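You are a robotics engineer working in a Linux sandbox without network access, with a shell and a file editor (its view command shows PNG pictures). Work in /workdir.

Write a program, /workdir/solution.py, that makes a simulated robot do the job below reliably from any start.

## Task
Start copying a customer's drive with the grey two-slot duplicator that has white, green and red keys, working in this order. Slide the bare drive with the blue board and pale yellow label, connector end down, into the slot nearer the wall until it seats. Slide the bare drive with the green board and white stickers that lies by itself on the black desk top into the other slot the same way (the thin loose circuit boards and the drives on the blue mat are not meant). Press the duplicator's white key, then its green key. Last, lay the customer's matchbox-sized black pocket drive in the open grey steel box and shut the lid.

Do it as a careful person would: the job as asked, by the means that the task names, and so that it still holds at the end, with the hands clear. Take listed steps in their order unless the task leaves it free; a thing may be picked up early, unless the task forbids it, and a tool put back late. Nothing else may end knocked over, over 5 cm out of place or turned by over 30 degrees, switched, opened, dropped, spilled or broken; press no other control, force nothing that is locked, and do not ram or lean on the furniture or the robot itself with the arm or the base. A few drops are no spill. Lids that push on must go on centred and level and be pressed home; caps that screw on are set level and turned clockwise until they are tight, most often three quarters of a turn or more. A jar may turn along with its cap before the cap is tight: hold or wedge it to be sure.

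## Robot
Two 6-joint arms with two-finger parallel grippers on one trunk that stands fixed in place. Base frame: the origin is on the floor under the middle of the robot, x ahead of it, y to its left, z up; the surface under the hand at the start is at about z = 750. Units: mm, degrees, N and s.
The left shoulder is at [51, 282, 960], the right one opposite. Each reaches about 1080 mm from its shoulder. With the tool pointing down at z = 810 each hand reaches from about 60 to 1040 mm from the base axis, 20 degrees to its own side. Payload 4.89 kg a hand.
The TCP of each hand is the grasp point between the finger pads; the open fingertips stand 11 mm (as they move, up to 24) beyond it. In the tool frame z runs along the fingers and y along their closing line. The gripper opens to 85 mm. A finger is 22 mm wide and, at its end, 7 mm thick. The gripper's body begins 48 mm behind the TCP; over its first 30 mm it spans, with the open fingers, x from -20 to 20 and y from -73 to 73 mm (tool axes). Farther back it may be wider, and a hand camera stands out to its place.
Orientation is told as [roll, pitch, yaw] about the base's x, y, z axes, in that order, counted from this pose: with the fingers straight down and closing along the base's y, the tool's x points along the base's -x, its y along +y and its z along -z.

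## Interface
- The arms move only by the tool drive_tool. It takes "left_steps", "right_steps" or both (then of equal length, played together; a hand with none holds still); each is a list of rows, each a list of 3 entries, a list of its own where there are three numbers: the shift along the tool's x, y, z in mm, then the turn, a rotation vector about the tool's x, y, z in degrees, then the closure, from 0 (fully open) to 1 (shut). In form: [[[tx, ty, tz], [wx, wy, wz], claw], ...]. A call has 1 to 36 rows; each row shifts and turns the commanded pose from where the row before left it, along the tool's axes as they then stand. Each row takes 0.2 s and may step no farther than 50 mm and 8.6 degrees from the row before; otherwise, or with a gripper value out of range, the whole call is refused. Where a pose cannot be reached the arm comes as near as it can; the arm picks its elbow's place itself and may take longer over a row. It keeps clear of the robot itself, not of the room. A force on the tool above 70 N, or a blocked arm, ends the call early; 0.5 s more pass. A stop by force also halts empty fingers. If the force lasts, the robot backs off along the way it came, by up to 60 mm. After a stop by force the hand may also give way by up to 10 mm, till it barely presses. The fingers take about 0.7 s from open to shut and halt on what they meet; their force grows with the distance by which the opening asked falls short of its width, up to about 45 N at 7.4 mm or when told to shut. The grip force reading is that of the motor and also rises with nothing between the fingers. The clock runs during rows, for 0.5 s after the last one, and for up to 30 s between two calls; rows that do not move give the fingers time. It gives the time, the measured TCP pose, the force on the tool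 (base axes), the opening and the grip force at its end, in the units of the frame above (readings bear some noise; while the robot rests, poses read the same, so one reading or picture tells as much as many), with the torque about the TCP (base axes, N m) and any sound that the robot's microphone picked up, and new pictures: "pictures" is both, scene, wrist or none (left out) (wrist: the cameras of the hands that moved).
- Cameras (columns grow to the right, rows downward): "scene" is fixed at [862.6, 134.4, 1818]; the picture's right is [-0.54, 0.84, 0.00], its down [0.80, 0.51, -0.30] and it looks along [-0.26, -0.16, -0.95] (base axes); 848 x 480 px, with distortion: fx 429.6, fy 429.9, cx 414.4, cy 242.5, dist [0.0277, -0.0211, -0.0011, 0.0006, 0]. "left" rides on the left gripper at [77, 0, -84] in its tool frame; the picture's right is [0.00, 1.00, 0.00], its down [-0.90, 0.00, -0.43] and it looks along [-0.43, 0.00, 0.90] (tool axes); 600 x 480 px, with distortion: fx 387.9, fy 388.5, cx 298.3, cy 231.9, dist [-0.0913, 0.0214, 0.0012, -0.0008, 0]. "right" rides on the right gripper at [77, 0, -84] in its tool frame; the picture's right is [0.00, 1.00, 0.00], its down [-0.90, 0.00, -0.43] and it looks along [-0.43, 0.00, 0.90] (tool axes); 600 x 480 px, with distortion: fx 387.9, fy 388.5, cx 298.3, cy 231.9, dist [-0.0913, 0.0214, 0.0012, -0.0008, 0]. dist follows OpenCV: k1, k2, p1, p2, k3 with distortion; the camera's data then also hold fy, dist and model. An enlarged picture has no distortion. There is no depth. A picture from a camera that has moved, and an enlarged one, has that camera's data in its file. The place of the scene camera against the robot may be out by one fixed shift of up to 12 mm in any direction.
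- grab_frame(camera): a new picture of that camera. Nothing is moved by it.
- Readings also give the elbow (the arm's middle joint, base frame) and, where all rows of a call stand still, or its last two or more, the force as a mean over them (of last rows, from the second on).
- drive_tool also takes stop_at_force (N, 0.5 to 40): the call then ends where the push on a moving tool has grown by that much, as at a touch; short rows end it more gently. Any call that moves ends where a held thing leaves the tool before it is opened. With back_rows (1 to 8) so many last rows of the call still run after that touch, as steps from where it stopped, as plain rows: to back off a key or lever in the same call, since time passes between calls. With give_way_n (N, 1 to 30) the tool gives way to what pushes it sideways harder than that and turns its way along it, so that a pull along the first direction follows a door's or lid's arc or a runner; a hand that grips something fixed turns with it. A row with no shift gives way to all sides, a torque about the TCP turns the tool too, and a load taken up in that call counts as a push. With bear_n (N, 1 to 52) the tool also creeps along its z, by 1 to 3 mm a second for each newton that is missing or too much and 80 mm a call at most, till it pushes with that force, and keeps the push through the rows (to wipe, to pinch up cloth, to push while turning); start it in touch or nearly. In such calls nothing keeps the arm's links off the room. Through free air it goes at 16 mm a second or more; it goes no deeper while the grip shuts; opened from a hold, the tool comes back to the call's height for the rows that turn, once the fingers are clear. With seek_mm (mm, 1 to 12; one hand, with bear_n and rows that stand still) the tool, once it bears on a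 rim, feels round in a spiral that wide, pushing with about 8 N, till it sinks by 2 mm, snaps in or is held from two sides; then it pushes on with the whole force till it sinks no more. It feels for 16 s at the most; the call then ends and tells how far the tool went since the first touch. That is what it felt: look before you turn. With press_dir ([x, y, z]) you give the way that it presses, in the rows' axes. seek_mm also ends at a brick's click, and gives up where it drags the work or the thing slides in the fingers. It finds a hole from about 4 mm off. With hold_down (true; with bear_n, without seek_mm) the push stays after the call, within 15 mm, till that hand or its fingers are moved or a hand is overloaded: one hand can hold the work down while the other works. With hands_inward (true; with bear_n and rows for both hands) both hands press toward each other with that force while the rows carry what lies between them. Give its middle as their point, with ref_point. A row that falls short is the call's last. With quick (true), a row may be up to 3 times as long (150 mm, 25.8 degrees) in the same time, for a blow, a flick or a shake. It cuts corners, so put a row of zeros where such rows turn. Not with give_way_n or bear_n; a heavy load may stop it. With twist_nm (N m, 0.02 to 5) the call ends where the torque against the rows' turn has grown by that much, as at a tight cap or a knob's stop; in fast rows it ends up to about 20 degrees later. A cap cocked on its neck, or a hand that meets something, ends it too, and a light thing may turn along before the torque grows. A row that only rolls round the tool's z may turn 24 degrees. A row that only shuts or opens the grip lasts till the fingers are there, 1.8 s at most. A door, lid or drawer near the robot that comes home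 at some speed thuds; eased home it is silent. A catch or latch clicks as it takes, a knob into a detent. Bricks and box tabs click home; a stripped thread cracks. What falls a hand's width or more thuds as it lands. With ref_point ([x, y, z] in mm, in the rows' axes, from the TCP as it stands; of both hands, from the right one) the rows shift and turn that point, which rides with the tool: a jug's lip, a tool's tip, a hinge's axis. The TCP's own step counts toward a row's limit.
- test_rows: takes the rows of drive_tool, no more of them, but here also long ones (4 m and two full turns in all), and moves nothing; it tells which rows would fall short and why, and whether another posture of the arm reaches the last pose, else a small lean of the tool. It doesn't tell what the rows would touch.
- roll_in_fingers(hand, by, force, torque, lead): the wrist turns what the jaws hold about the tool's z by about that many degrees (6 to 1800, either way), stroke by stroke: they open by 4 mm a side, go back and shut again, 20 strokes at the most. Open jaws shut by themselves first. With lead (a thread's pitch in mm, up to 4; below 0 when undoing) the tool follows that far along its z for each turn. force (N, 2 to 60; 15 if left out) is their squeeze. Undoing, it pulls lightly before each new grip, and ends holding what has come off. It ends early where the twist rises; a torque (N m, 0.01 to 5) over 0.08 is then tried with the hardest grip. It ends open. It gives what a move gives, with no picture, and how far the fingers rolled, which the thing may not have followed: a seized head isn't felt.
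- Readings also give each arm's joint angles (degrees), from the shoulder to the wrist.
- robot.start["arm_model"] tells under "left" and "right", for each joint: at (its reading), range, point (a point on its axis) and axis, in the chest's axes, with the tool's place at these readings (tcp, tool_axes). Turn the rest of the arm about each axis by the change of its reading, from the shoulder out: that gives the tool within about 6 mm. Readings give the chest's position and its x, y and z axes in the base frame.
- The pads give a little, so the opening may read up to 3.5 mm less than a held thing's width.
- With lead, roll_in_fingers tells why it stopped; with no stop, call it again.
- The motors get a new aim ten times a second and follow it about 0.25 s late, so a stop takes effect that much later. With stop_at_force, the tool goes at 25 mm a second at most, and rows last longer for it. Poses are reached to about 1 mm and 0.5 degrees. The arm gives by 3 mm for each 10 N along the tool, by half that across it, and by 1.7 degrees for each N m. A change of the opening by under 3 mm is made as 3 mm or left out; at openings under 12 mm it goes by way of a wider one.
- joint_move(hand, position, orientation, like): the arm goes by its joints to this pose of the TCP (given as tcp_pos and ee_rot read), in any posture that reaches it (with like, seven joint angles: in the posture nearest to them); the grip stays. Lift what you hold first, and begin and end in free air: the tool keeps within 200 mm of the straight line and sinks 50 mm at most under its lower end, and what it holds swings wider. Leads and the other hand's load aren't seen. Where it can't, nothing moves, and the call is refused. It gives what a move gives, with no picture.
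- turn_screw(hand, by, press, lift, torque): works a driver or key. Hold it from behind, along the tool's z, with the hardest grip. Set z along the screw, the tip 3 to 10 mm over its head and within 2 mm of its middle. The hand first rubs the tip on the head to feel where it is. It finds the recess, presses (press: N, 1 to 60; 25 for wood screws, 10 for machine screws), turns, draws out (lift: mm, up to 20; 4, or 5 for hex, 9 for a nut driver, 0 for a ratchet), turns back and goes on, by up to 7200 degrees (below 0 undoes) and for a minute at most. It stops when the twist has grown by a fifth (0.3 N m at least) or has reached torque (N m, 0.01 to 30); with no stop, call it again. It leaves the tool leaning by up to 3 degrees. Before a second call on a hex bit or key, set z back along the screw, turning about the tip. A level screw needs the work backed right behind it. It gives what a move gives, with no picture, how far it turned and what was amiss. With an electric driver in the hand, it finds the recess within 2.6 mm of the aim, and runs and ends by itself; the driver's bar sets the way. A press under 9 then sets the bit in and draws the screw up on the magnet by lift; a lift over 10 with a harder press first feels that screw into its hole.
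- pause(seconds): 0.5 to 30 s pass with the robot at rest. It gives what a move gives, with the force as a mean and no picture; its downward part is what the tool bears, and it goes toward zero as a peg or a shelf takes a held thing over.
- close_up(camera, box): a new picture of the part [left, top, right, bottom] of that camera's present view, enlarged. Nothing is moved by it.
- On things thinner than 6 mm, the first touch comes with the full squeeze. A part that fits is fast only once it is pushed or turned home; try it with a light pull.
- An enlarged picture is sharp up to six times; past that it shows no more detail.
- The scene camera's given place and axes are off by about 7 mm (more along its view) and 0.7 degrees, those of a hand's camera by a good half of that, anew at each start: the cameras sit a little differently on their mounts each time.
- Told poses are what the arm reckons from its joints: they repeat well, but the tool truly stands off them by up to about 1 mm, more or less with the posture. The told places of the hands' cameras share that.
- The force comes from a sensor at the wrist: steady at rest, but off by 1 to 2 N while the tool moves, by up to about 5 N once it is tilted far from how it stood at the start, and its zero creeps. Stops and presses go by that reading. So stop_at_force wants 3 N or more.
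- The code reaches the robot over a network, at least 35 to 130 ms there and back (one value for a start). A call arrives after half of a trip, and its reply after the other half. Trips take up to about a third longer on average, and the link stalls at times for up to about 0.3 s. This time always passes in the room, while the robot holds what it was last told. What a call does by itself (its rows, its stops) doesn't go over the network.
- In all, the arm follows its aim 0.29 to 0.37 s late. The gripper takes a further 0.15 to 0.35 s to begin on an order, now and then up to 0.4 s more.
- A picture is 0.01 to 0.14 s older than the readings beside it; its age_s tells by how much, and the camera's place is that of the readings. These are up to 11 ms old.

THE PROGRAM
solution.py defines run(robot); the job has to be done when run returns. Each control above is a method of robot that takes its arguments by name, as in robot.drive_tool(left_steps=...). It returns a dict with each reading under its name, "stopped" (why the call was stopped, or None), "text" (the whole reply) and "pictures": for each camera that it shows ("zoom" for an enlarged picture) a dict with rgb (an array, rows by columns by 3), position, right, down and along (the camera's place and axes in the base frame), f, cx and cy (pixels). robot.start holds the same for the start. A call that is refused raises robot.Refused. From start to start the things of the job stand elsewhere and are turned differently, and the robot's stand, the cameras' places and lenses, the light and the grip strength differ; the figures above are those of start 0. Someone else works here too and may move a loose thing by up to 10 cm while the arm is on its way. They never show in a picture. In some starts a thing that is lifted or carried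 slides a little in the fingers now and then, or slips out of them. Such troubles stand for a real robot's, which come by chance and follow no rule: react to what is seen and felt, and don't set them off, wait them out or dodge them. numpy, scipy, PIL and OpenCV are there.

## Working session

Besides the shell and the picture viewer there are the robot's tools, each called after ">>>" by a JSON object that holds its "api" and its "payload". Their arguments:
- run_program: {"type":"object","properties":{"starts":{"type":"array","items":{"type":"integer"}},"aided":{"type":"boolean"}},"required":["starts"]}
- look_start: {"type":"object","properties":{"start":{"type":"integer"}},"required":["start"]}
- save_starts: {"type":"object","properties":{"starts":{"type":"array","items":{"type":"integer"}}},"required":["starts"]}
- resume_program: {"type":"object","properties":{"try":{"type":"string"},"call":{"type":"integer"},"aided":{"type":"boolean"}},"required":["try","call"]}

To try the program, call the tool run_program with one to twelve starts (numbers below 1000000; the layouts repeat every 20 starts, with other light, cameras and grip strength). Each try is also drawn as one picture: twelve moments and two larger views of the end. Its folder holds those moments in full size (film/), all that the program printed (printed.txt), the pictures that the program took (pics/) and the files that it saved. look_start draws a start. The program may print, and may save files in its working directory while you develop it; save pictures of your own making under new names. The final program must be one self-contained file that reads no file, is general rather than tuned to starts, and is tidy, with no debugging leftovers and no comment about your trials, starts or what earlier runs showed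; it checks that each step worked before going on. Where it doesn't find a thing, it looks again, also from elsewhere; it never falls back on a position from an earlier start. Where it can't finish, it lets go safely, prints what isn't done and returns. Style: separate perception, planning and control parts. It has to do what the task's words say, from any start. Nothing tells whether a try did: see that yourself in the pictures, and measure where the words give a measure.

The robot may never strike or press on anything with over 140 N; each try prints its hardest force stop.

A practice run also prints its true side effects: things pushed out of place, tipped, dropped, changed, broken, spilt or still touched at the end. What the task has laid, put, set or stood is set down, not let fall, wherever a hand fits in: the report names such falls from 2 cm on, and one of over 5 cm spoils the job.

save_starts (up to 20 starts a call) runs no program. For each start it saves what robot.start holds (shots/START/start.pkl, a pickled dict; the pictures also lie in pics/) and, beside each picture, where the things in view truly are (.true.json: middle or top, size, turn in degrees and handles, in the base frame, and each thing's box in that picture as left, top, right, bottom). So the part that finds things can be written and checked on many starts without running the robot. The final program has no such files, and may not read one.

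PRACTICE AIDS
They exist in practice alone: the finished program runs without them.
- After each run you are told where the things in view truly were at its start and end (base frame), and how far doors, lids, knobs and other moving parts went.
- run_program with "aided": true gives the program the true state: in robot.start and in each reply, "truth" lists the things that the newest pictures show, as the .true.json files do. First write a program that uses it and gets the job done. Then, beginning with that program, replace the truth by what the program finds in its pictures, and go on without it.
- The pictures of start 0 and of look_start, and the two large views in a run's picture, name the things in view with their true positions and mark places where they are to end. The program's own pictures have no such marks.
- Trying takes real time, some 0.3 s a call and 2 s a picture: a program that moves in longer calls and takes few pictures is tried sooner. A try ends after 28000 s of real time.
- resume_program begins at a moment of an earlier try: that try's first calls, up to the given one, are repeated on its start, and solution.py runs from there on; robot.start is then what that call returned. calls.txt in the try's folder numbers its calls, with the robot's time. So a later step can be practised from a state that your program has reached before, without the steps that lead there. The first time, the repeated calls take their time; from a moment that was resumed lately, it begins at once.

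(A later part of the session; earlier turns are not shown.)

```bash
cd /workdir && cat src/a_head.py src/e_plan.py
```

```text
"""Load and start a drive duplicator, then put a pocket drive away in a steel box.

Lengths are in mm, angles in degrees and forces in N. A pose is a 4x4 matrix in the base frame.
"""
import itertools
from collections import namedtuple
from contextlib import suppress

import cv2
import numpy as np
from scipy.optimize import least_squares, minimize
from scipy.spatial.transform import Rotation

DESK, DESK_EDGE = 750.0, 215.0  # The height of its top, and the x at which that begins.


# ======================================================================================
# Geometry
# ======================================================================================

def shift(x=0.0, y=0.0, z=0.0):
    pose = np.eye(4)
    pose[:3, 3] = x, y, z
    return pose


def turn(x=0.0, y=0.0, z=0.0):
    """The pose turned by this rotation vector."""
    pose = np.eye(4)
    pose[:3, :3] = Rotation.from_rotvec([x, y, z], degrees=True).as_matrix()
    return pose


def nudge(step):
    """The pose of a step: three shifts, then a rotation vector."""
    return shift(*step[:3]) @ turn(*step[3:])


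def step_between(start, end):
    """The step, in the axes of start, that leads from start to end."""
    change = np.linalg.inv(start) @ end
    return np.r_[change[:3, 3], Rotation.from_matrix(change[:3, :3]).as_rotvec(degrees=True)]


def apart(first, second):
    """Distance and angle between two poses."""
    step = step_between(first, second)
    return np.linalg.norm(step[:3]), np.linalg.norm(step[3:])


def is_near(first, second, distance, angle):
    between = apart(first, second)
    return between[0] < distance and between[1] < angle


def carry(pose, points):
    """Points given in the pose's own frame, in the frame that the pose is given in."""
    return np.asarray(points, float) @ pose[:3, :3].T + pose[:3, 3]


def raised(pose, height):
    return shift(z=height) @ pose


def at_height(pose, height):
    return raised(pose, height - pose[2, 3])


def level(position, yaw):
    return shift(*position) @ turn(z=yaw)


def yaw_of(pose):
    return np.degrees(np.arctan2(pose[1, 0], pose[0, 0]))


def unit(vectors):
    return vectors / np.maximum(np.linalg.norm(vectors, axis=-1, keepdims=True), 1e-9)


def swing_between(start, end):
    """The shortest rotation vector that takes one direction to another."""
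    normal = np.cross(start, end)
    return unit(normal) * np.degrees(np.arctan2(np.linalg.norm(normal), np.dot(start, end)))


# ======================================================================================
# Planning
# ======================================================================================

FULL_GAP, DRAGGING_GAP, FINGER_HALF_WIDTH = 85.3, 8.0, 11.0
CAMERA_PLACE, CAMERA_AXIS = np.array([77.0, 0.0, -84.0]), np.array([-0.43, 0.0, 0.903])
TRAVEL_HEIGHT = 1000.0
POINTING_DOWN = turn(y=180)
OPEN_GAPS = {OLD_DRIVE: 81.0, NEW_DRIVE: 81.0, POCKET_DRIVE: 46.0}
DRIVE_LIFTS, POCKET_LIFT = (25.0, 85.0, 140.0), 48.0
STAGING_X = -165.0
LID_GAP, LID_OVERLAP = 36.0, 14.0
LID_DETOURS = ([(0, 120)], [(110, 150), (0, 120)], [(130, 175), (0, 140)])

# Places on the desk (x, and y toward the hand's own side) with the yaw, tilt and roll to view them with.
CALIBRATION_LOOKS = ((600, 130, 0, 0, 0), (770, -20, 0, 0, 0), (820, 40, 0, 22, 0), (680, 0, -55, -12, 0),
                     (660, 100, 15, 22, 180), (790, 30, 15, 45, 180))

# Tool poses to go through, later ones that only have to be in reach, and what was chosen to arrive at them.
Plan = namedtuple("Plan", "goals further choice", defaults=((), None))
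# A held thing and its pose in the tool's frame.
Load = namedtuple("Load", "shape pose")


# The hand and its paths

def tool_axes(yaw=0.0, tilt=0.0, roll=0.0):
    """Fingers that lean by tilt from straight down toward yaw. At roll 0 the camera trails, at 180 it leads."""
    return turn(z=yaw) @ turn(y=-tilt) @ POINTING_DOWN @ turn(z=roll)


def fingertip(gap):
    """How far the fingertips stand beyond the TCP; they move on an arc as they close."""
    return np.sqrt(57.15 ** 2 - (gap / 2 - 4.9) ** 2) - 32.0


def finger_bodies(gap):
    """Corners of the two fingers and their links, in the tool's frame."""
    for side in (-1, 1):
        yield block((-13, 13), side * (gap / 2 + np.array([0, 11])), (-30, fingertip(gap) + 2))
        yield block((-21, 21), side * (gap / 2 + np.array([0, 35])), (-50, fingertip(gap) - 33))


def holding(load, pose):
    """The tool pose that brings the load to this pose."""
    return pose @ np.linalg.inv(load.pose)


def touching(point, tilt):
    """The tool pose that sets the lowest edge of the shut, leaning fingertips on the origin of a level pose."""
    return point @ tool_axes(0, tilt) @ shift(-FINGER_HALF_WIDTH * np.sign(tilt), 0, -fingertip(0))


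def viewpoint(target, axes, distance):
    """The tool pose from which the camera looks at the target over this distance."""
    return shift(*target) @ axes @ shift(*-(CAMERA_PLACE + distance * CAMERA_AXIS))


def overlook(target, axes, height=TRAVEL_HEIGHT):
    """The tool pose at this height from which the camera looks at the target."""
    below = viewpoint(target, axes, 0)[2, 3]
    return viewpoint(target, axes, (below - height) / (axes[2, :3] @ CAMERA_AXIS))


def backed_off(tool, distance):
    """The tool pose drawn back along the camera's line of sight."""
    return tool @ shift(*-distance * CAMERA_AXIS)


def line(start, end, stride, angle, long_way=False):
    """Poses along the straight line to the end. The tool's axis swings over directly; it rolls either way round."""
    change = np.linalg.inv(start) @ end
    swing = swing_between([0, 0, 1], change[:3, 2])
    roll = yaw_of(turn(*-swing) @ change)
    roll -= long_way * np.copysign(360, roll)
    count = max(np.linalg.norm(change[:3, 3]) / stride, np.linalg.norm([*swing, roll]) / angle, 1)
    return [start @ shift(*part * change[:3, 3]) @ turn(*part * swing) @ turn(z=part * roll)
            for part in np.linspace(0, 1, int(np.ceil(count)) + 1)[1:]]


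def course(start, goals, stride, angle, long_way=False):
    """The start and the poses that lead through the goals; only the first leg may roll the long way round."""
    poses = [start]
    for leg, goal in enumerate(goals):
        poses += line(poses[-1], goal, stride, angle, long_way and leg == 0)
    return poses


# Keeping clear

# A block to stay clear of: the pose of its middle, and its half sizes.
Obstacle = namedtuple("Obstacle", "pose half")


def obstacle(pose, x, y, z):
    """The block with these ranges in the pose's frame."""
    return Obstacle(pose @ shift(*np.mean([x, y, z], axis=1)), np.ptp([x, y, z], axis=1) / 2)


def obstacles_of(shape, pose):
    """Blocks that fill a thing. The duplicator brings along the room taken by the lamp, monitor and bottle by it."""
    if shape is BOX:
        walls = [obstacle(pose, (66 * side, 70 * side), (-50, 50), (-30, 3)) for side in (-1, 1)]
        walls += [obstacle(pose, (-70, 70), (46 * side, 50 * side), (-30, 3)) for side in (-1, 1)]
        return [*walls, obstacle(pose, (-70, -58), (-20, 20), (-3, 1)),
                obstacle(pose @ lid_pose(LID_OPEN), (0, TAB_REACH + 5), (-58, 58), (-10, 10))]
    if shape is DUPLICATOR:
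        abreast = shift(y=pose[1, 3])
        return [obstacle(pose, (-52, 52), (-75, 75), (-shape.height, -3)),
                obstacle(pose, (KEY_X - 7, KEY_X + 7), (RED_KEY - 11, WHITE_KEY + 11), (-3, KEY_TOP)),
                obstacle(abreast @ shift(925, -428) @ turn(z=45), (-68, 68), (-68, 68), (1075, 1195)),
                obstacle(abreast, (785, 1200), (300, 900), (965, 1400)),
                obstacle(abreast, (990, 1100), (165, 280), (DESK, 1030))]
    return [obstacle(pose, *zip(shape.corners.min(axis=0), shape.corners.max(axis=0)))]


def finger_balls(gap):
    """Balls (x, y, z, radius) that fill the fingers and their links, in the tool's frame."""
    tip = fingertip(gap)
    pads = [(x, side * (gap / 2 + 3.5), tip - back, 4.5) for x in (-7, 7) for side in (-1, 1) for back in (4, 18)]
    links = [(0, side * (gap / 2 + out), tip - back, radius)
             for side in (-1, 1) for out, back, radius in ((8, 45, 13), (12, 70, 20))]
    knuckles = np.linspace((0, gap / 2 + 18, tip - 51, 14), (0, 49 + gap / 14, -63 - gap / 3.5, 14), 3)
    return np.vstack([pads, links, knuckles, knuckles * [1, -1, 1, 1]])


def thing_balls(shape, pose):
    """Balls that fill a flat thing at this pose."""
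    radius = shape.height / 2
    x, y, _ = np.linspace(shape.corners.min(axis=0) + radius, shape.corners.max(axis=0) - radius, 7).T
    return np.array([(*middle, radius) for middle in carry(pose, block(x, y, [-radius]))])


def arm_balls(tool, outward):
    """Balls that fill the gripper's body, its camera, the wrist joints and the forearm's end, in the base frame."""
    body = carry(tool, [(0, 0, -back) for back in (95, 135, 175, 215)])
    camera, wrist = carry(tool, [CAMERA_PLACE - 12 * CAMERA_AXIS, (0, 0, -242)])
    leftward = unit(np.cross([0, 0, 1], wrist - [51, 282 * outward, 0]))
    joint = wrist + 100 * unit(np.cross(leftward, tool[:3, 2]))
    return np.c_[[*body, camera, wrist, joint, joint + 127 * outward * leftward], [45, 45, 45, 45, 30, 55, 55, 82]]


def moved_balls(pose, balls):
    return np.c_[carry(pose, balls[:, :3]), balls[:, 3]]


def clearances(obstacles, balls):
    """How far each ball is from each obstacle; below zero where they overlap."""
    frames = np.reshape([pose for pose, _ in obstacles], (-1, 4, 4))
    halves = np.reshape([half for _, half in obstacles], (-1, 1, 3))
    beyond = np.abs((balls[:, :3] - frames[:, None, :3, 3]) @ frames[:, :3, :3]) - halves
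    return np.linalg.norm(np.maximum(beyond, 0), axis=2) + np.minimum(beyond.max(axis=2), 0) - balls[:, 3]


def is_hidden(obstacles, point, view):
    """Whether the camera's line of sight to a point leads through an obstacle."""
    return clearances(obstacles, np.c_[np.linspace(point, view.pose[:3, 3], 100), np.zeros(100)]).min(initial=0) < 0


class Room:
    """Tells where one arm can be. The fingers and their load may touch the desk; the rest stays over its clutter."""
    MARGIN, FINGER_FLOOR, ARM_FLOOR = 2.0, DESK - 3, DESK + 23

    def __init__(self, obstacles, outward, gap, load=None):
        self.obstacles, self.outward = obstacles, outward
        self.riding = np.r_[finger_balls(gap), thing_balls(*load)] if load else finger_balls(gap)

    def distances(self, tool):
        """How far each ball is from the desk and from each obstacle."""
        arm = arm_balls(tool, self.outward)
        balls = np.r_[moved_balls(tool, self.riding), arm]
        floors = np.repeat([self.FINGER_FLOOR, self.ARM_FLOOR], [len(self.riding), len(arm)])
        return np.vstack([balls[:, 2] - balls[:, 3] - floors, clearances(self.obstacles, balls)])

    def admits(self, tool):
        return self.distances(tool).min() > self.MARGIN

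    def lets_pass(self, poses):
        """Whether the arm can follow these poses. What is close at the first one only has to come no closer."""
        least = np.minimum(self.distances(poses[0]) - 0.5, self.MARGIN)
        return all(np.all(self.distances(pose) > least) for pose in poses[:0:-1])


# Gripping and carrying

# The fingers lean by tilt toward the thing's X, and come from its face or from its back.
Grip = namedtuple("Grip", "tilt roll from_back")


def grips(tilts, sides=(False, True)):
    """The grips with these tilts in which the camera leads, so that it sees the side that the fingers come from."""
    return [Grip(tilt, roll, from_back) for tilt in tilts for from_back in sides for roll in (0, 180)
            if tilt == 0 or (tilt > 0) == (roll == 180)]


SLOT_GRIPS = grips((35, 42, 55, 70), sides=[False])
ALL_GRIPS = grips((0, 20, -20, 35, -35, 45, -45, 70, -70, 90, -90))


def grasp(shape, pose, grip, gap):
    """The tool pose with the fingers on both long sides of a thing, over its whole thickness."""
    face = pose @ shape.over if grip.from_back else pose
    along = -0.26 * shape.length * (grip.tilt / 90) ** 3
    rise = FINGER_HALF_WIDTH * abs(np.sin(np.radians(grip.tilt))) if abs(grip.tilt) <= 45 else shape.height / 2
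    tips = face @ shift(along, 0, rise - shape.height)
    return tips @ tool_axes(0, grip.tilt, grip.roll) @ shift(z=-fingertip(gap))


def handiest_grips(shape, pose):
    """All grips on a thing at this pose, those with the least lean and the least turn of the wrist first."""
    return sorted(ALL_GRIPS, key=lambda grip: (abs(grip.tilt), apart(grasp(shape, pose, grip, 0), tool_axes())[1]))


def gripped(shape, grip):
    """The load that this grip makes of a thing."""
    return Load(shape, np.linalg.inv(grasp(shape, np.eye(4), grip, shape.width)))


def grip_plans(shape, pose, grip, onward=()):
    """Plans to come down on a thing with this grip, such that the hand could then take it through the onward poses."""
    tool, load = grasp(shape, pose, grip, OPEN_GAPS[shape]), gripped(shape, grip)
    post = backed_off(tool, 110 if lies_flat(shape, pose) else 60)
    rest = [holding(load, later) for later in onward[1:]]
    for swing in low_routes(load, tool, onward[:1], DRIVE_LIFTS[0]) if onward else [[]]:
        for lead in (raised(post, 40), at_height(post, TRAVEL_HEIGHT)):
            yield Plan([lead, post, tool], swing + rest, (grip, onward))


def slipped_poses(tool, load):
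    """Poses to which a held thing may have slid or pivoted between the finger pads."""
    return [tool @ shift(z=8) @ turn(y=angle) @ shift(z=-8) @ load.pose @ shift(along, 0, across)
            for angle in range(-24, 25, 6) for along in range(-16, 17, 4) for across in (-4, 0, 4)]


def low_routes(load, start, stops, lift):
    """Two series of tool poses that carry a load, this high over the desk, above the poses that are its stops.

    The load does all its turning on the way to the first stop, one way round or the other.
    """
    def lifted(pose, height):
        return holding(load, raised(pose, DESK + height - bottom_of(load.shape, pose)))

    origin = start @ load.pose
    first_lift = max(lift, bottom_of(load.shape, origin) - DESK + 12)
    first, last = (Rotation.from_matrix((tool @ POINTING_DOWN)[:3, :3]).as_euler("ZXY", degrees=True)
                   for tool in (start, holding(load, stops[0])))
    short = (last - first + 180) % 360 - 180
    for change in (short, short - [np.copysign(360, short[0]), 0, 0]):
        route = []
        for part in np.linspace(0, 1, 7):
            yaw, cant, pitch = first + part * change
            pose = turn(z=yaw) @ turn(x=cant) @ turn(y=pitch) @ POINTING_DOWN @ load.pose
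            pose[:3, 3] = (origin + part * (stops[0] - origin))[:3, 3]
            route.append(lifted(pose, first_lift + part * (lift - first_lift)))
        yield route + [lifted(stop, lift) for stop in stops[1:]]


def drag_plans(shape, pose, clearing, obstacles):
    """Plans to set the fingertips on a thing and slide it away from obstacles and toward a clear place.

    A thing that stands on an edge is rather pulled over.
    """
    gap = OPEN_GAPS[shape]
    body, fingers = thing_balls(shape, pose), moved_balls(grasp(shape, pose, ALL_GRIPS[0], gap), finger_balls(gap))

    def merit(way):
        overlap = min(clearances(obstacles, body + [*part * way, 0]).min(initial=0) for part in (0.25, 0.5, 0.75, 1))
        elbow_room = clearances(obstacles, fingers + [*way, 0]).min(initial=20)
        return 10 * overlap + elbow_room + 0.4 * abs(way @ pose[:3, 2]) - 0.2 * apart(shift(*way) @ pose, clearing)[0]

    best = max((carry(turn(z=yaw), (40, 0, 0)) for yaw in range(0, 360, 30)), key=merit)
    top = shift(*carry(pose, (0, 0, -shape.height / 2))) @ shift(z=shape.height / 2)
    for tilt, yaw in itertools.product((0, 20, 35), (0, 45, -45, 90, -90)):
        touch = touching(top @ turn(z=yaw), tilt)
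        end = shift(*best) @ touch
        yield Plan([raised(touch, 120), raised(touch, 60), raised(touch, 25), raised(end, 25)], [touch, end])


# The duplicator

def staging_place(duplicator):
    """The pose of a drive that lies before the duplicator, ready to be taken with leaning fingers."""
    return duplicator @ shift(STAGING_X, 0, OLD_DRIVE.height - DUPLICATOR.height)


def drive_in_slot(duplicator, slot, height):
    """The pose of a drive in line with a slot, board to the front, its connector at this height over the top."""
    middle = shift(slot - OLD_DRIVE.height / 2, 0, height + OLD_DRIVE.length / 2)
    return duplicator @ middle @ turn(y=90) @ turn(x=180)


def way_into_slot(duplicator, slot, grip):
    """A drive's poses: before the duplicator with the hand upright, upright itself, over the slot, and seated."""
    return [staging_place(duplicator) @ shift(-15) @ turn(z=180) @ turn(y=grip.tilt),
            *[drive_in_slot(duplicator, *place) for place in ((-110, 18), (slot, 16), (slot, -SLOT_DEPTH))]]


def better_places(duplicator, drive):
    """Resting poses before the duplicator that bring a drive closer to being taken to its slot, the best first."""
    lying, standing = staging_place(duplicator), drive_in_slot(duplicator, STAGING_X, -DUPLICATOR.height)
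    for place in (lying, standing, standing @ OLD_DRIVE.over, lying @ OLD_DRIVE.over):
        if is_near(drive, place, 90, 12):
            return
        yield place
        yield shift(*-70 * duplicator[:3, 1]) @ place


def key_touch(duplicator, key):
    return touching(duplicator @ shift(KEY_X, key, KEY_TOP), 48)


# The box

def box_lookouts(box):
    """Tool poses from which the camera sees the box with its lid past the fingers, from either side."""
    return [box @ shift(50, side * 31, 255) @ tool_axes(side * 90) for side in (1, -1)]


def box_plans(load, start, box):
    """Plans to carry a thing low, round the lid and over a wall, and to lay it on the middle of the box's floor."""
    lying = laid_flat(load.shape, start @ load.pose)
    detours = [[], *([(x, side * y) for x, y in places] for places in LID_DETOURS for side in (1, -1))]
    for yaw, detour in itertools.product(sorted(range(-150, 181, 30), key=abs), detours):
        stops = [shift(*(box @ shift(*place) - lying)[:2, 3]) @ lying @ turn(z=yaw) for place in (*detour, (0, 0))]
        laid = raised(stops[-1], BOX.height + BOX_FLOOR)
        for route in low_routes(load, start, stops, POCKET_LIFT):
            yield Plan([*route, holding(load, laid)], choice=laid)


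def lid_cage(box, angle, lean, sideways, roll):
    """The tool pose with the lid's tab loosely between the fingers while the lid stands at this angle.

    The rear finger pushes the lid over; from there on the lid rests on the front finger. The hand
    leans toward the box's front as the lid comes down, by lean in the end, and to the side by sideways.
    """
    tilt = np.interp(angle, [0, 30, 80, LID_OPEN], [lean, lean, 8, -10])
    cant = np.interp(angle, [30, 80], [sideways, 0])
    aside = np.interp(angle, [60, 100], [LID_GAP / 2 - 1, 0])
    overlap = LID_OVERLAP - FINGER_HALF_WIDTH * abs(np.sin(np.radians(cant)))
    tab = box @ shift(*(lid_pose(angle) @ shift(TAB_REACH))[:3, 3])
    return tab @ tool_axes(0, tilt) @ turn(x=cant) @ shift(-aside, 0, overlap - fingertip(LID_GAP)) @ turn(z=roll)


def lid_plans(box, angle):
    """Plans to go along the lid's arc until it is nearly shut, out from under the tab, and away."""
    leans = ((35, 0), (28, 0), (30, 25), (30, -25), (20, 0), (20, 25), (20, -25), (12, 0))
    for (lean, sideways), roll in itertools.product(leans, (90, -90)):
        arc = [lid_cage(box, part, lean, sideways, roll) for part in (*np.linspace(angle, 8, 11), 1.5)]
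        free = shift(*-(5 + LID_OVERLAP * np.sin(np.radians(lean))) * box[:3, 0]) @ arc[-1]
        yield Plan([at_height(arc[0], TRAVEL_HEIGHT)], [*arc, free, raised(shift(*-5 * box[:3, 0]) @ free, 50)])
```

```bash
cd /workdir && cat src/g_job.py
```

```text
class Scout:
    """Points the cameras at things and notes on the desk where they are."""
    SCENE_TILES = ((950, 0), (700, 0), (420, -40))
    SWEEP = ((800, -60), (800, 140), (1000, 50), (600, -120), (600, 120), (400, -120), (400, 100))

    def __init__(self, robot, desk):
        self.robot, self.desk = robot, desk
        self.missed = []  # The poses at which a close look did not show what had been found there.

    def overview(self, shapes):
        """The rough poses of those of the things that the scene camera sees."""
        whole = View(self.robot.start["pictures"]["scene"])
        found = {}
        for tile in self.SCENE_TILES:
            missing = [shape for shape in shapes if shape not in found]
            if missing:
                middle = np.array([*tile, DESK])
                pixel, radius = whole.project(middle), 250 * whole.scale(middle)
                box = np.clip([pixel - radius, pixel + radius], 0, whole.rgb.shape[1::-1]).astype(int)
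                view = View(self.robot.close_up(camera="scene", box=box.ravel().tolist())["pictures"]["zoom"])
                poses = {shape: locate(view, shape, tile, 270, FROM_AFAR) for shape in missing}
                found.update({shape: pose for shape, pose in poses.items() if pose is not None})
        return found

    def leads(self, hand, shape):
        """Places to look for a thing, the likeliest first. Where it fell is viewed from all sides, and closely."""
        if shape in self.desk.last_seen:
            yield [self.desk[shape][:2, 3]]
        if shape in self.desk.left_at:
            place, height = self.desk.left_at[shape], min(TRAVEL_HEIGHT, DESK + 2.7 * shape.length)
            yield [place]
            yield from ([place, yaw, height] for yaw in (0, 60, -60, 120, -120, 180))
        hand.park()
        yield from ([pose[:2, 3]] for pose in self.overview([shape]).values())
        yield from ([place] for place in self.SWEEP)

    def find(self, hand, shape):
        """Search for a thing, and note and give its pose."""
        handled = shape in self.desk.left_at
        covers = obstacles_of(BOX, self.desk[BOX]) if handled and BOX in self.desk.last_seen else []
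        for place, *slant in self.leads(hand, shape):
            with suppress(NoWay):
                view = hand.survey(place, *slant)
                pose = (locate_fallen if handled else locate)(view, shape, place, 190)
                if pose is not None and not is_hidden(covers, carry(pose, shape.corners).mean(axis=0), view):
                    self.desk.note(shape, pose)
                    return self.desk[shape]
        if shape.back and shape in self.desk.last_seen:
            self.desk.left_at[shape] = self.desk.last_seen.pop(shape)[:2, 3]
        raise Setback(f"the {shape.name} was not found")

    def find_again(self, hand, shape):
        """Note the exact pose of a loose thing that should still be where it was last seen.

        If a new search has found it just where it was missed before, it is only hard to see from close by.
        """
        check = confirm_fallen if shape in self.desk.left_at else confirm
        pose, _ = check(hand.look(), shape, self.desk[shape], expected=True)
        if pose is not None:
            self.desk.note(shape, pose)
        elif not any(is_near(self.desk[shape], missed, 6, 10) for missed in self.missed):
            self.missed.append(self.desk[shape])
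            raise Setback(f"the {shape.name} is not to be seen where it was")

    def see_duplicator(self, view):
        """Note the duplicator's pose as it appears in a view in which drives may hide parts of it."""
        top = DESK + DUPLICATOR.height
        for shape in self.desk.last_seen.keys() & {OLD_DRIVE, NEW_DRIVE}:
            corners = carry(self.desk[shape], 1.05 * shape.corners)
            if corners[:, 2].max() > top:
                view.hide(np.maximum(corners, [-np.inf, -np.inf, top]))
        pose, _ = confirm(view, DUPLICATOR, self.desk[DUPLICATOR], (20, 20, 4, 0.3, 0.3, 10), expected=True)
        if pose is None:
            raise Setback("the duplicator is no longer where it was")
        self.desk.last_seen[DUPLICATOR] = level(pose[:3, 3], yaw_of(pose))

    def inspect_duplicator(self, hand):
        """A close view of the duplicator's top and front. A drive that has gone astray may hide too much of it."""
        for attempt in range(3):
            if attempt == 2 or DUPLICATOR not in self.desk.last_seen:
                self.find(hand, DUPLICATOR)
            duplicator = self.desk[DUPLICATOR]
            post = viewpoint(carry(duplicator, (-15, 0, 5)), tool_axes(yaw_of(duplicator), 28), 220)
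            hand.rise(post[2, 3])
            hand.set_out(Plan([at_height(post, height), post])
                         for height in (max(post[2, 3], hand.pose[2, 3]), TRAVEL_HEIGHT))
            with suppress(Setback):
                self.see_duplicator(hand.look())
                return hand.view()
            pose = locate(hand.view(), DUPLICATOR, duplicator[:2, 3], 120, expected=True)
            if pose is not None and not is_near(pose, duplicator, 4, 3):
                self.desk.relocate_duplicator(pose)
            elif self.desk.left_at:
                return hand.view()
        raise Setback("the duplicator cannot be made out")

    def look_into_slots(self, hand, shape):
        """The slot in which a drive stands and how far above its seat, or None and 0."""
        view = self.inspect_duplicator(hand)
        duplicator = self.desk[DUPLICATOR]
        for slot in (NEAR_SLOT, FAR_SLOT) if shape in self.desk.left_at else ():
            view.hide(carry(duplicator, block((-52, slot - 6), (-75, 75), (-DUPLICATOR.height, 1))))
            guesses = [drive_in_slot(duplicator, slot, height) for height in np.arange(-SLOT_DEPTH, 0, 3.0)]
            pose = locate_drive_near(view, shape, guesses)
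            if pose is not None and any(is_near(pose, guess, 6, 8) for guess in guesses):
                standoff = pose[2, 3] - guesses[0][2, 3]
                self.desk.note(shape, raised(guesses[0], standoff))
                return slot, standoff
        return None, 0.0

    def look_at_box(self, hand):
        """A view of the whole box and its lid from above."""
        hand.rise()
        hand.go_to_any(box_lookouts(self.desk[BOX]))
        return hand.look()

    def inspect_box(self, hand):
        """A view of the open box from above, and the angle of its lid."""
        for attempt in range(3):
            if attempt == 2 or BOX not in self.desk.last_seen:
                self.find(hand, BOX)
            view, before = self.look_at_box(hand), self.desk[BOX]
            box = locate(view, BOX, before[:2, 3], 120, expected=True)
            if box is not None:
                self.desk.note(BOX, box)
                angle = lid_angle(view, box)
                if angle is not None and is_near(box, before, 25, 15):
                    return view, angle
        raise Setback("the open box cannot be made out")

    def sees_box_shut(self, hand):
        return locate(self.look_at_box(hand), SHUT_BOX, self.desk[BOX][:2, 3], 120) is not None


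class Job:
    """The steps of the task. Each one looks afresh, checks its result, and may be called again after a setback."""
    ATTEMPTS = 8

    def __init__(self, robot):
        self.robot, self.desk = robot, Desk()
        self.scout = Scout(robot, self.desk)
        self.left, self.right = Hand(robot, "left", self.desk), Hand(robot, "right", self.desk)
        self.first_surroundings = None  # Those of the box, before the pocket drive was handled.

    # Picking things up

    def take(self, hand, shape, plans):
        """Lift a thing by the first of these plans that can be followed, and give the onward poses of that plan."""
        hand.open_to(OPEN_GAPS[shape])
        grip, onward = hand.set_out(plans, upto=2).choice
        self.scout.find_again(hand, shape)
        if lies_flat(shape, self.desk[shape]):
            hand.move(backed_off(grasp(shape, self.desk[shape], grip, OPEN_GAPS[shape]), 35))
            self.scout.find_again(hand, shape)
        try:
            hand.grip(shape, grip)
        except HemmedIn:
            self.drag_free(hand, shape, self.scout.find(hand, shape))
            raise
        hand.move(raised(hand.pose, 12), stride=6.0)
        return onward

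    def drag_free(self, hand, shape, pose):
        """Slide a thing that the fingers cannot get at a little way toward the clear place before the duplicator."""
        hand.open_to(DRAGGING_GAP)
        plans = drag_plans(shape, pose, staging_place(self.desk[DUPLICATOR]), self.desk.obstacles(apart_from=shape))
        touch, end = hand.set_out(plans, upto=2).further
        self.desk.left_at[shape] = end[:2, 3]
        hand.drag(touch, end)

    def swing_drive(self, first, *later):
        """Bring the drive that was just lifted low over the desk to above the first pose, and see how it sits."""
        hand = self.left
        further = [holding(hand.load, pose) for pose in later]
        hand.set_out(Plan(route, further) for lift in DRIVE_LIFTS
                     for route in low_routes(hand.load, hand.pose, [first], lift))
        hand.see_load(hand.look())

    def rearrange(self, shape):
        """Set a drive that cannot be taken straight to its slot down in a handier way."""
        hand, pose, obstacles = self.left, self.desk[shape], self.desk.obstacles(apart_from=shape)

        def has_room(place, grip):
            load = gripped(shape, grip)
            return Room(obstacles, hand.outward, OPEN_GAPS[shape], load).admits(holding(load, place))

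        plans = (plan for place in better_places(self.desk.duplicator, pose) for grip in ALL_GRIPS
                 if has_room(place, grip) for plan in grip_plans(shape, pose, grip, [place, place]))
        try:
            onward = self.take(hand, shape, plans)
        except NoWay:
            self.drag_free(hand, shape, self.scout.find(hand, shape))
            raise
        self.swing_drive(*onward)
        hand.set_down(onward[0])
        hand.rise()

    # The drives

    def fetch_drive(self, shape, slot):
        """Take a drive from the desk, turn it, stand it upright and bring it over its slot."""
        hand = self.left
        self.scout.find(hand, shape)
        for _ in range(5):
            plans = (plan for grip in SLOT_GRIPS for plan in
                     grip_plans(shape, self.desk[shape], grip, way_into_slot(self.desk[DUPLICATOR], slot, grip)))
            try:
                onward = self.take(hand, shape, plans)
            except NoWay:
                self.rearrange(shape)
            else:
                self.swing_drive(*onward)
                hand.move(*(holding(hand.load, pose) for pose in onward[1:3]))
                return
        raise Setback(f"the {shape.name} cannot be taken")

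    def regrip(self, shape):
        """Take hold of a drive that stands in a slot."""
        hand = self.left
        hand.open_to(OPEN_GAPS[shape])
        plans = (plan for grip in SLOT_GRIPS for plan in grip_plans(shape, self.desk[shape], grip))
        grip, _ = hand.set_out(plans, upto=2).choice
        hand.grip(shape, grip)

    def enter_slot(self, slot):
        """Line the held drive up with the slot by sight and lower its end into it."""
        hand = self.left

        def tool(height, ahead=0.0, aside=0.0):
            return holding(hand.load, drive_in_slot(self.desk[DUPLICATOR] @ shift(y=aside), slot + ahead, height))

        def line_up():
            for _ in range(3):
                view = hand.look()
                hand.see_load(view)
                self.scout.see_duplicator(view)
                if is_near(at_height(hand.pose, tool(0)[2, 3]), tool(0), 3, 2):
                    break
                hand.move(tool(12), stride=10.0)

        for miss in ((0, 0), (0, 0), (1.5, 0), (-1.5, 0), (0, 1.5), (0, -1.5), (3, 0), (-3, 0)):
            line_up()
            hand.move(tool(7, *miss))
            hand.move(tool(4, *miss))
            if not hand.feel(tool(-10, *miss), force=4, stride=1.0):
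                return
            hand.move(raised(hand.pose, 12), stride=4.0)
        raise Setback(f"the {hand.load.shape.name} does not enter its slot")

    def push_home(self, slot):
        """Push the held drive straight down until it bears, and let go of it."""
        hand = self.left
        seat = at_height(hand.pose, holding(hand.load, drive_in_slot(self.desk[DUPLICATOR], slot, -SLOT_DEPTH))[2, 3])
        if hand.pose[2, 3] < seat[2, 3] + 8 or not hand.feel(raised(seat, 6), force=10, stride=2.0):
            hand.feel(raised(seat, -18), force=12, stride=1.0)
        hand.let_go()

    def load_drive(self, shape, slot):
        hand = self.left
        found, standoff = self.scout.look_into_slots(hand, shape)
        if found == slot and standoff < 2:
            return
        if found is None:
            self.fetch_drive(shape, slot)
        else:
            self.regrip(shape)
        if found not in (None, slot):
            hand.move(*(holding(hand.load, drive_in_slot(self.desk[DUPLICATOR], place, 16)) for place in (found, slot)),
                      stride=4.0)
        if found != slot:
            self.enter_slot(slot)
        self.push_home(slot)
        found, standoff = self.scout.look_into_slots(hand, shape)
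        if found != slot or standoff >= 2:
            raise Setback(f"the {shape.name} is not seated")

    # The keys

    def press_key(self, key, before, after):
        """Press a key if the display reads as it should before, and see that it then reads as it should after."""
        hand = self.left
        view = self.scout.inspect_duplicator(hand)
        if read_display(view, self.desk[DUPLICATOR]) == before:
            hand.open_to(0)
            hand.move(raised(key_touch(self.desk.duplicator, key), 35))
            self.scout.see_duplicator(hand.look())
            touch = key_touch(self.desk.duplicator, key)
            hand.move(raised(touch, 8), stride=10.0)
            hand.feel(raised(touch, -10), force=6, stride=1.0)
            hand.move(raised(touch, 25), stride=10.0)
            view = self.scout.inspect_duplicator(hand)
        word = read_display(view, self.desk[DUPLICATOR])
        if word not in after:
            raise Setback(f"the display reads {word or 'no known word'}")

    # The box

    def box_surroundings(self):
        view, _ = self.scout.inspect_box(self.right)
        return surroundings(view, self.desk[BOX])

    def pocket_drive_is_stowed(self):
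        view, _ = self.scout.inspect_box(self.right)
        return holds_pocket_drive(view, self.desk[BOX])

    def pull_off_walls(self):
        """If the pocket drive has fallen against a wall of the box, pull it away, so that it comes to lie flat."""
        latest = self.box_surroundings()
        pose = newly_at_walls(self.desk[BOX], self.first_surroundings, latest)
        if pose is not None and np.linalg.norm(pose[:2, 3] - self.desk.left_at[POCKET_DRIVE]) < 120:
            with suppress(Setback):
                self.drag_free(self.right, POCKET_DRIVE, pose)

    def take_pocket_drive(self):
        hand, shape = self.right, POCKET_DRIVE
        pose = self.scout.find(hand, shape)
        plans = (plan for grip in handiest_grips(shape, pose) for plan in grip_plans(shape, pose, grip))
        try:
            self.take(hand, shape, plans)
        except NoWay:
            self.drag_free(hand, shape, self.scout.find(hand, shape))
            raise

    def stow_pocket_drive(self):
        if POCKET_DRIVE in self.desk.left_at:
            self.pull_off_walls()
            if self.pocket_drive_is_stowed():
                return
        else:
            self.first_surroundings = self.box_surroundings()
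        self.take_pocket_drive()
        hand, box = self.right, self.desk[BOX]
        try:
            laid = hand.set_out(box_plans(hand.load, hand.pose, box), upto=-1).choice
        except NoWay:
            hand.dead_ends.append(hand.trail[0])
            raise
        if has_moved(hand.look(), BOX, box):
            raise Setback("the box is no longer where it was")
        hand.set_down(laid)
        if not self.pocket_drive_is_stowed():
            raise Setback("the pocket drive is not in the box")

    def shut_lid(self):
        hand = self.right
        if self.scout.sees_box_shut(hand):
            return
        _, angle = self.scout.inspect_box(hand)
        hand.open_to(LID_GAP)
        first, *arc, last, free, clear = hand.set_out(lid_plans(self.desk[BOX], angle)).further
        hand.move(first @ shift(z=-32))
        if has_moved(hand.look(), BOX, self.desk[BOX]):
            raise Setback("the box is no longer where it was")
        if hand.feel(first, force=4, stride=2.0) or hand.feel(*arc, force=10):
            hand.move(hand.pose @ shift(z=-50), stride=10.0)
            raise Setback("the fingers met something at the lid")
        hand.move(last, stride=1.5)
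        hand.move(free, stride=0.8)
        hand.move(clear, stride=10.0)
        if not self.scout.sees_box_shut(hand):
            raise Setback("the lid is not shut")

    # The whole

    def prepare(self):
        self.right.park()
        self.left.park()
        self.desk.last_seen.update(self.scout.overview([DUPLICATOR, OLD_DRIVE, NEW_DRIVE, POCKET_DRIVE, BOX]))
        self.left.calibrate()

    def change_hands(self):
        self.left.park()
        self.right.calibrate()

    def free_hands(self):
        """Put back what is still held, or else set it down where it is, and get the hands up."""
        for hand in (self.left, self.right):
            with suppress(Setback, self.robot.Refused):
                if hand.load:
                    hand.put_back()
            with suppress(Setback, self.robot.Refused):
                if hand.load:
                    hand.feel(at_height(hand.pose, DESK), force=6)
                    hand.let_go()
                hand.rise()

    def achieve(self, name, step):
        """Try a step until it has worked, and tell whether it did."""
        for hand in (self.left, self.right):
            hand.dead_ends.clear()
        for _ in range(self.ATTEMPTS):
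            try:
                step()
                return True
            except (Setback, self.robot.Refused) as setback:
                print(f"Setback while trying to {name}: {setback}")
                self.free_hands()
        return False

    def withdraw(self):
        for hand in (self.left, self.right):
            with suppress(Setback, self.robot.Refused):
                hand.park()


def run(robot):
    job = Job(robot)
    steps = [("look over the desk", job.prepare),
             ("seat the blue drive in the far slot", lambda: job.load_drive(OLD_DRIVE, FAR_SLOT)),
             ("seat the green drive in the near slot", lambda: job.load_drive(NEW_DRIVE, NEAR_SLOT)),
             ("press the white key", lambda: job.press_key(WHITE_KEY, "STANDBY", ["READY"])),
             ("press the green key", lambda: job.press_key(GREEN_KEY, "READY", ["CLONING", "CLONED"])),
             ("change hands", job.change_hands),
             ("lay the pocket drive in the box", job.stow_pocket_drive),
             ("shut the lid", job.shut_lid)]
    while steps and job.achieve(*steps[0]):
        steps.pop(0)
    job.withdraw()
    print("Not done: " + "; ".join(name for name, _ in steps) if steps else "All steps are done.")
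```

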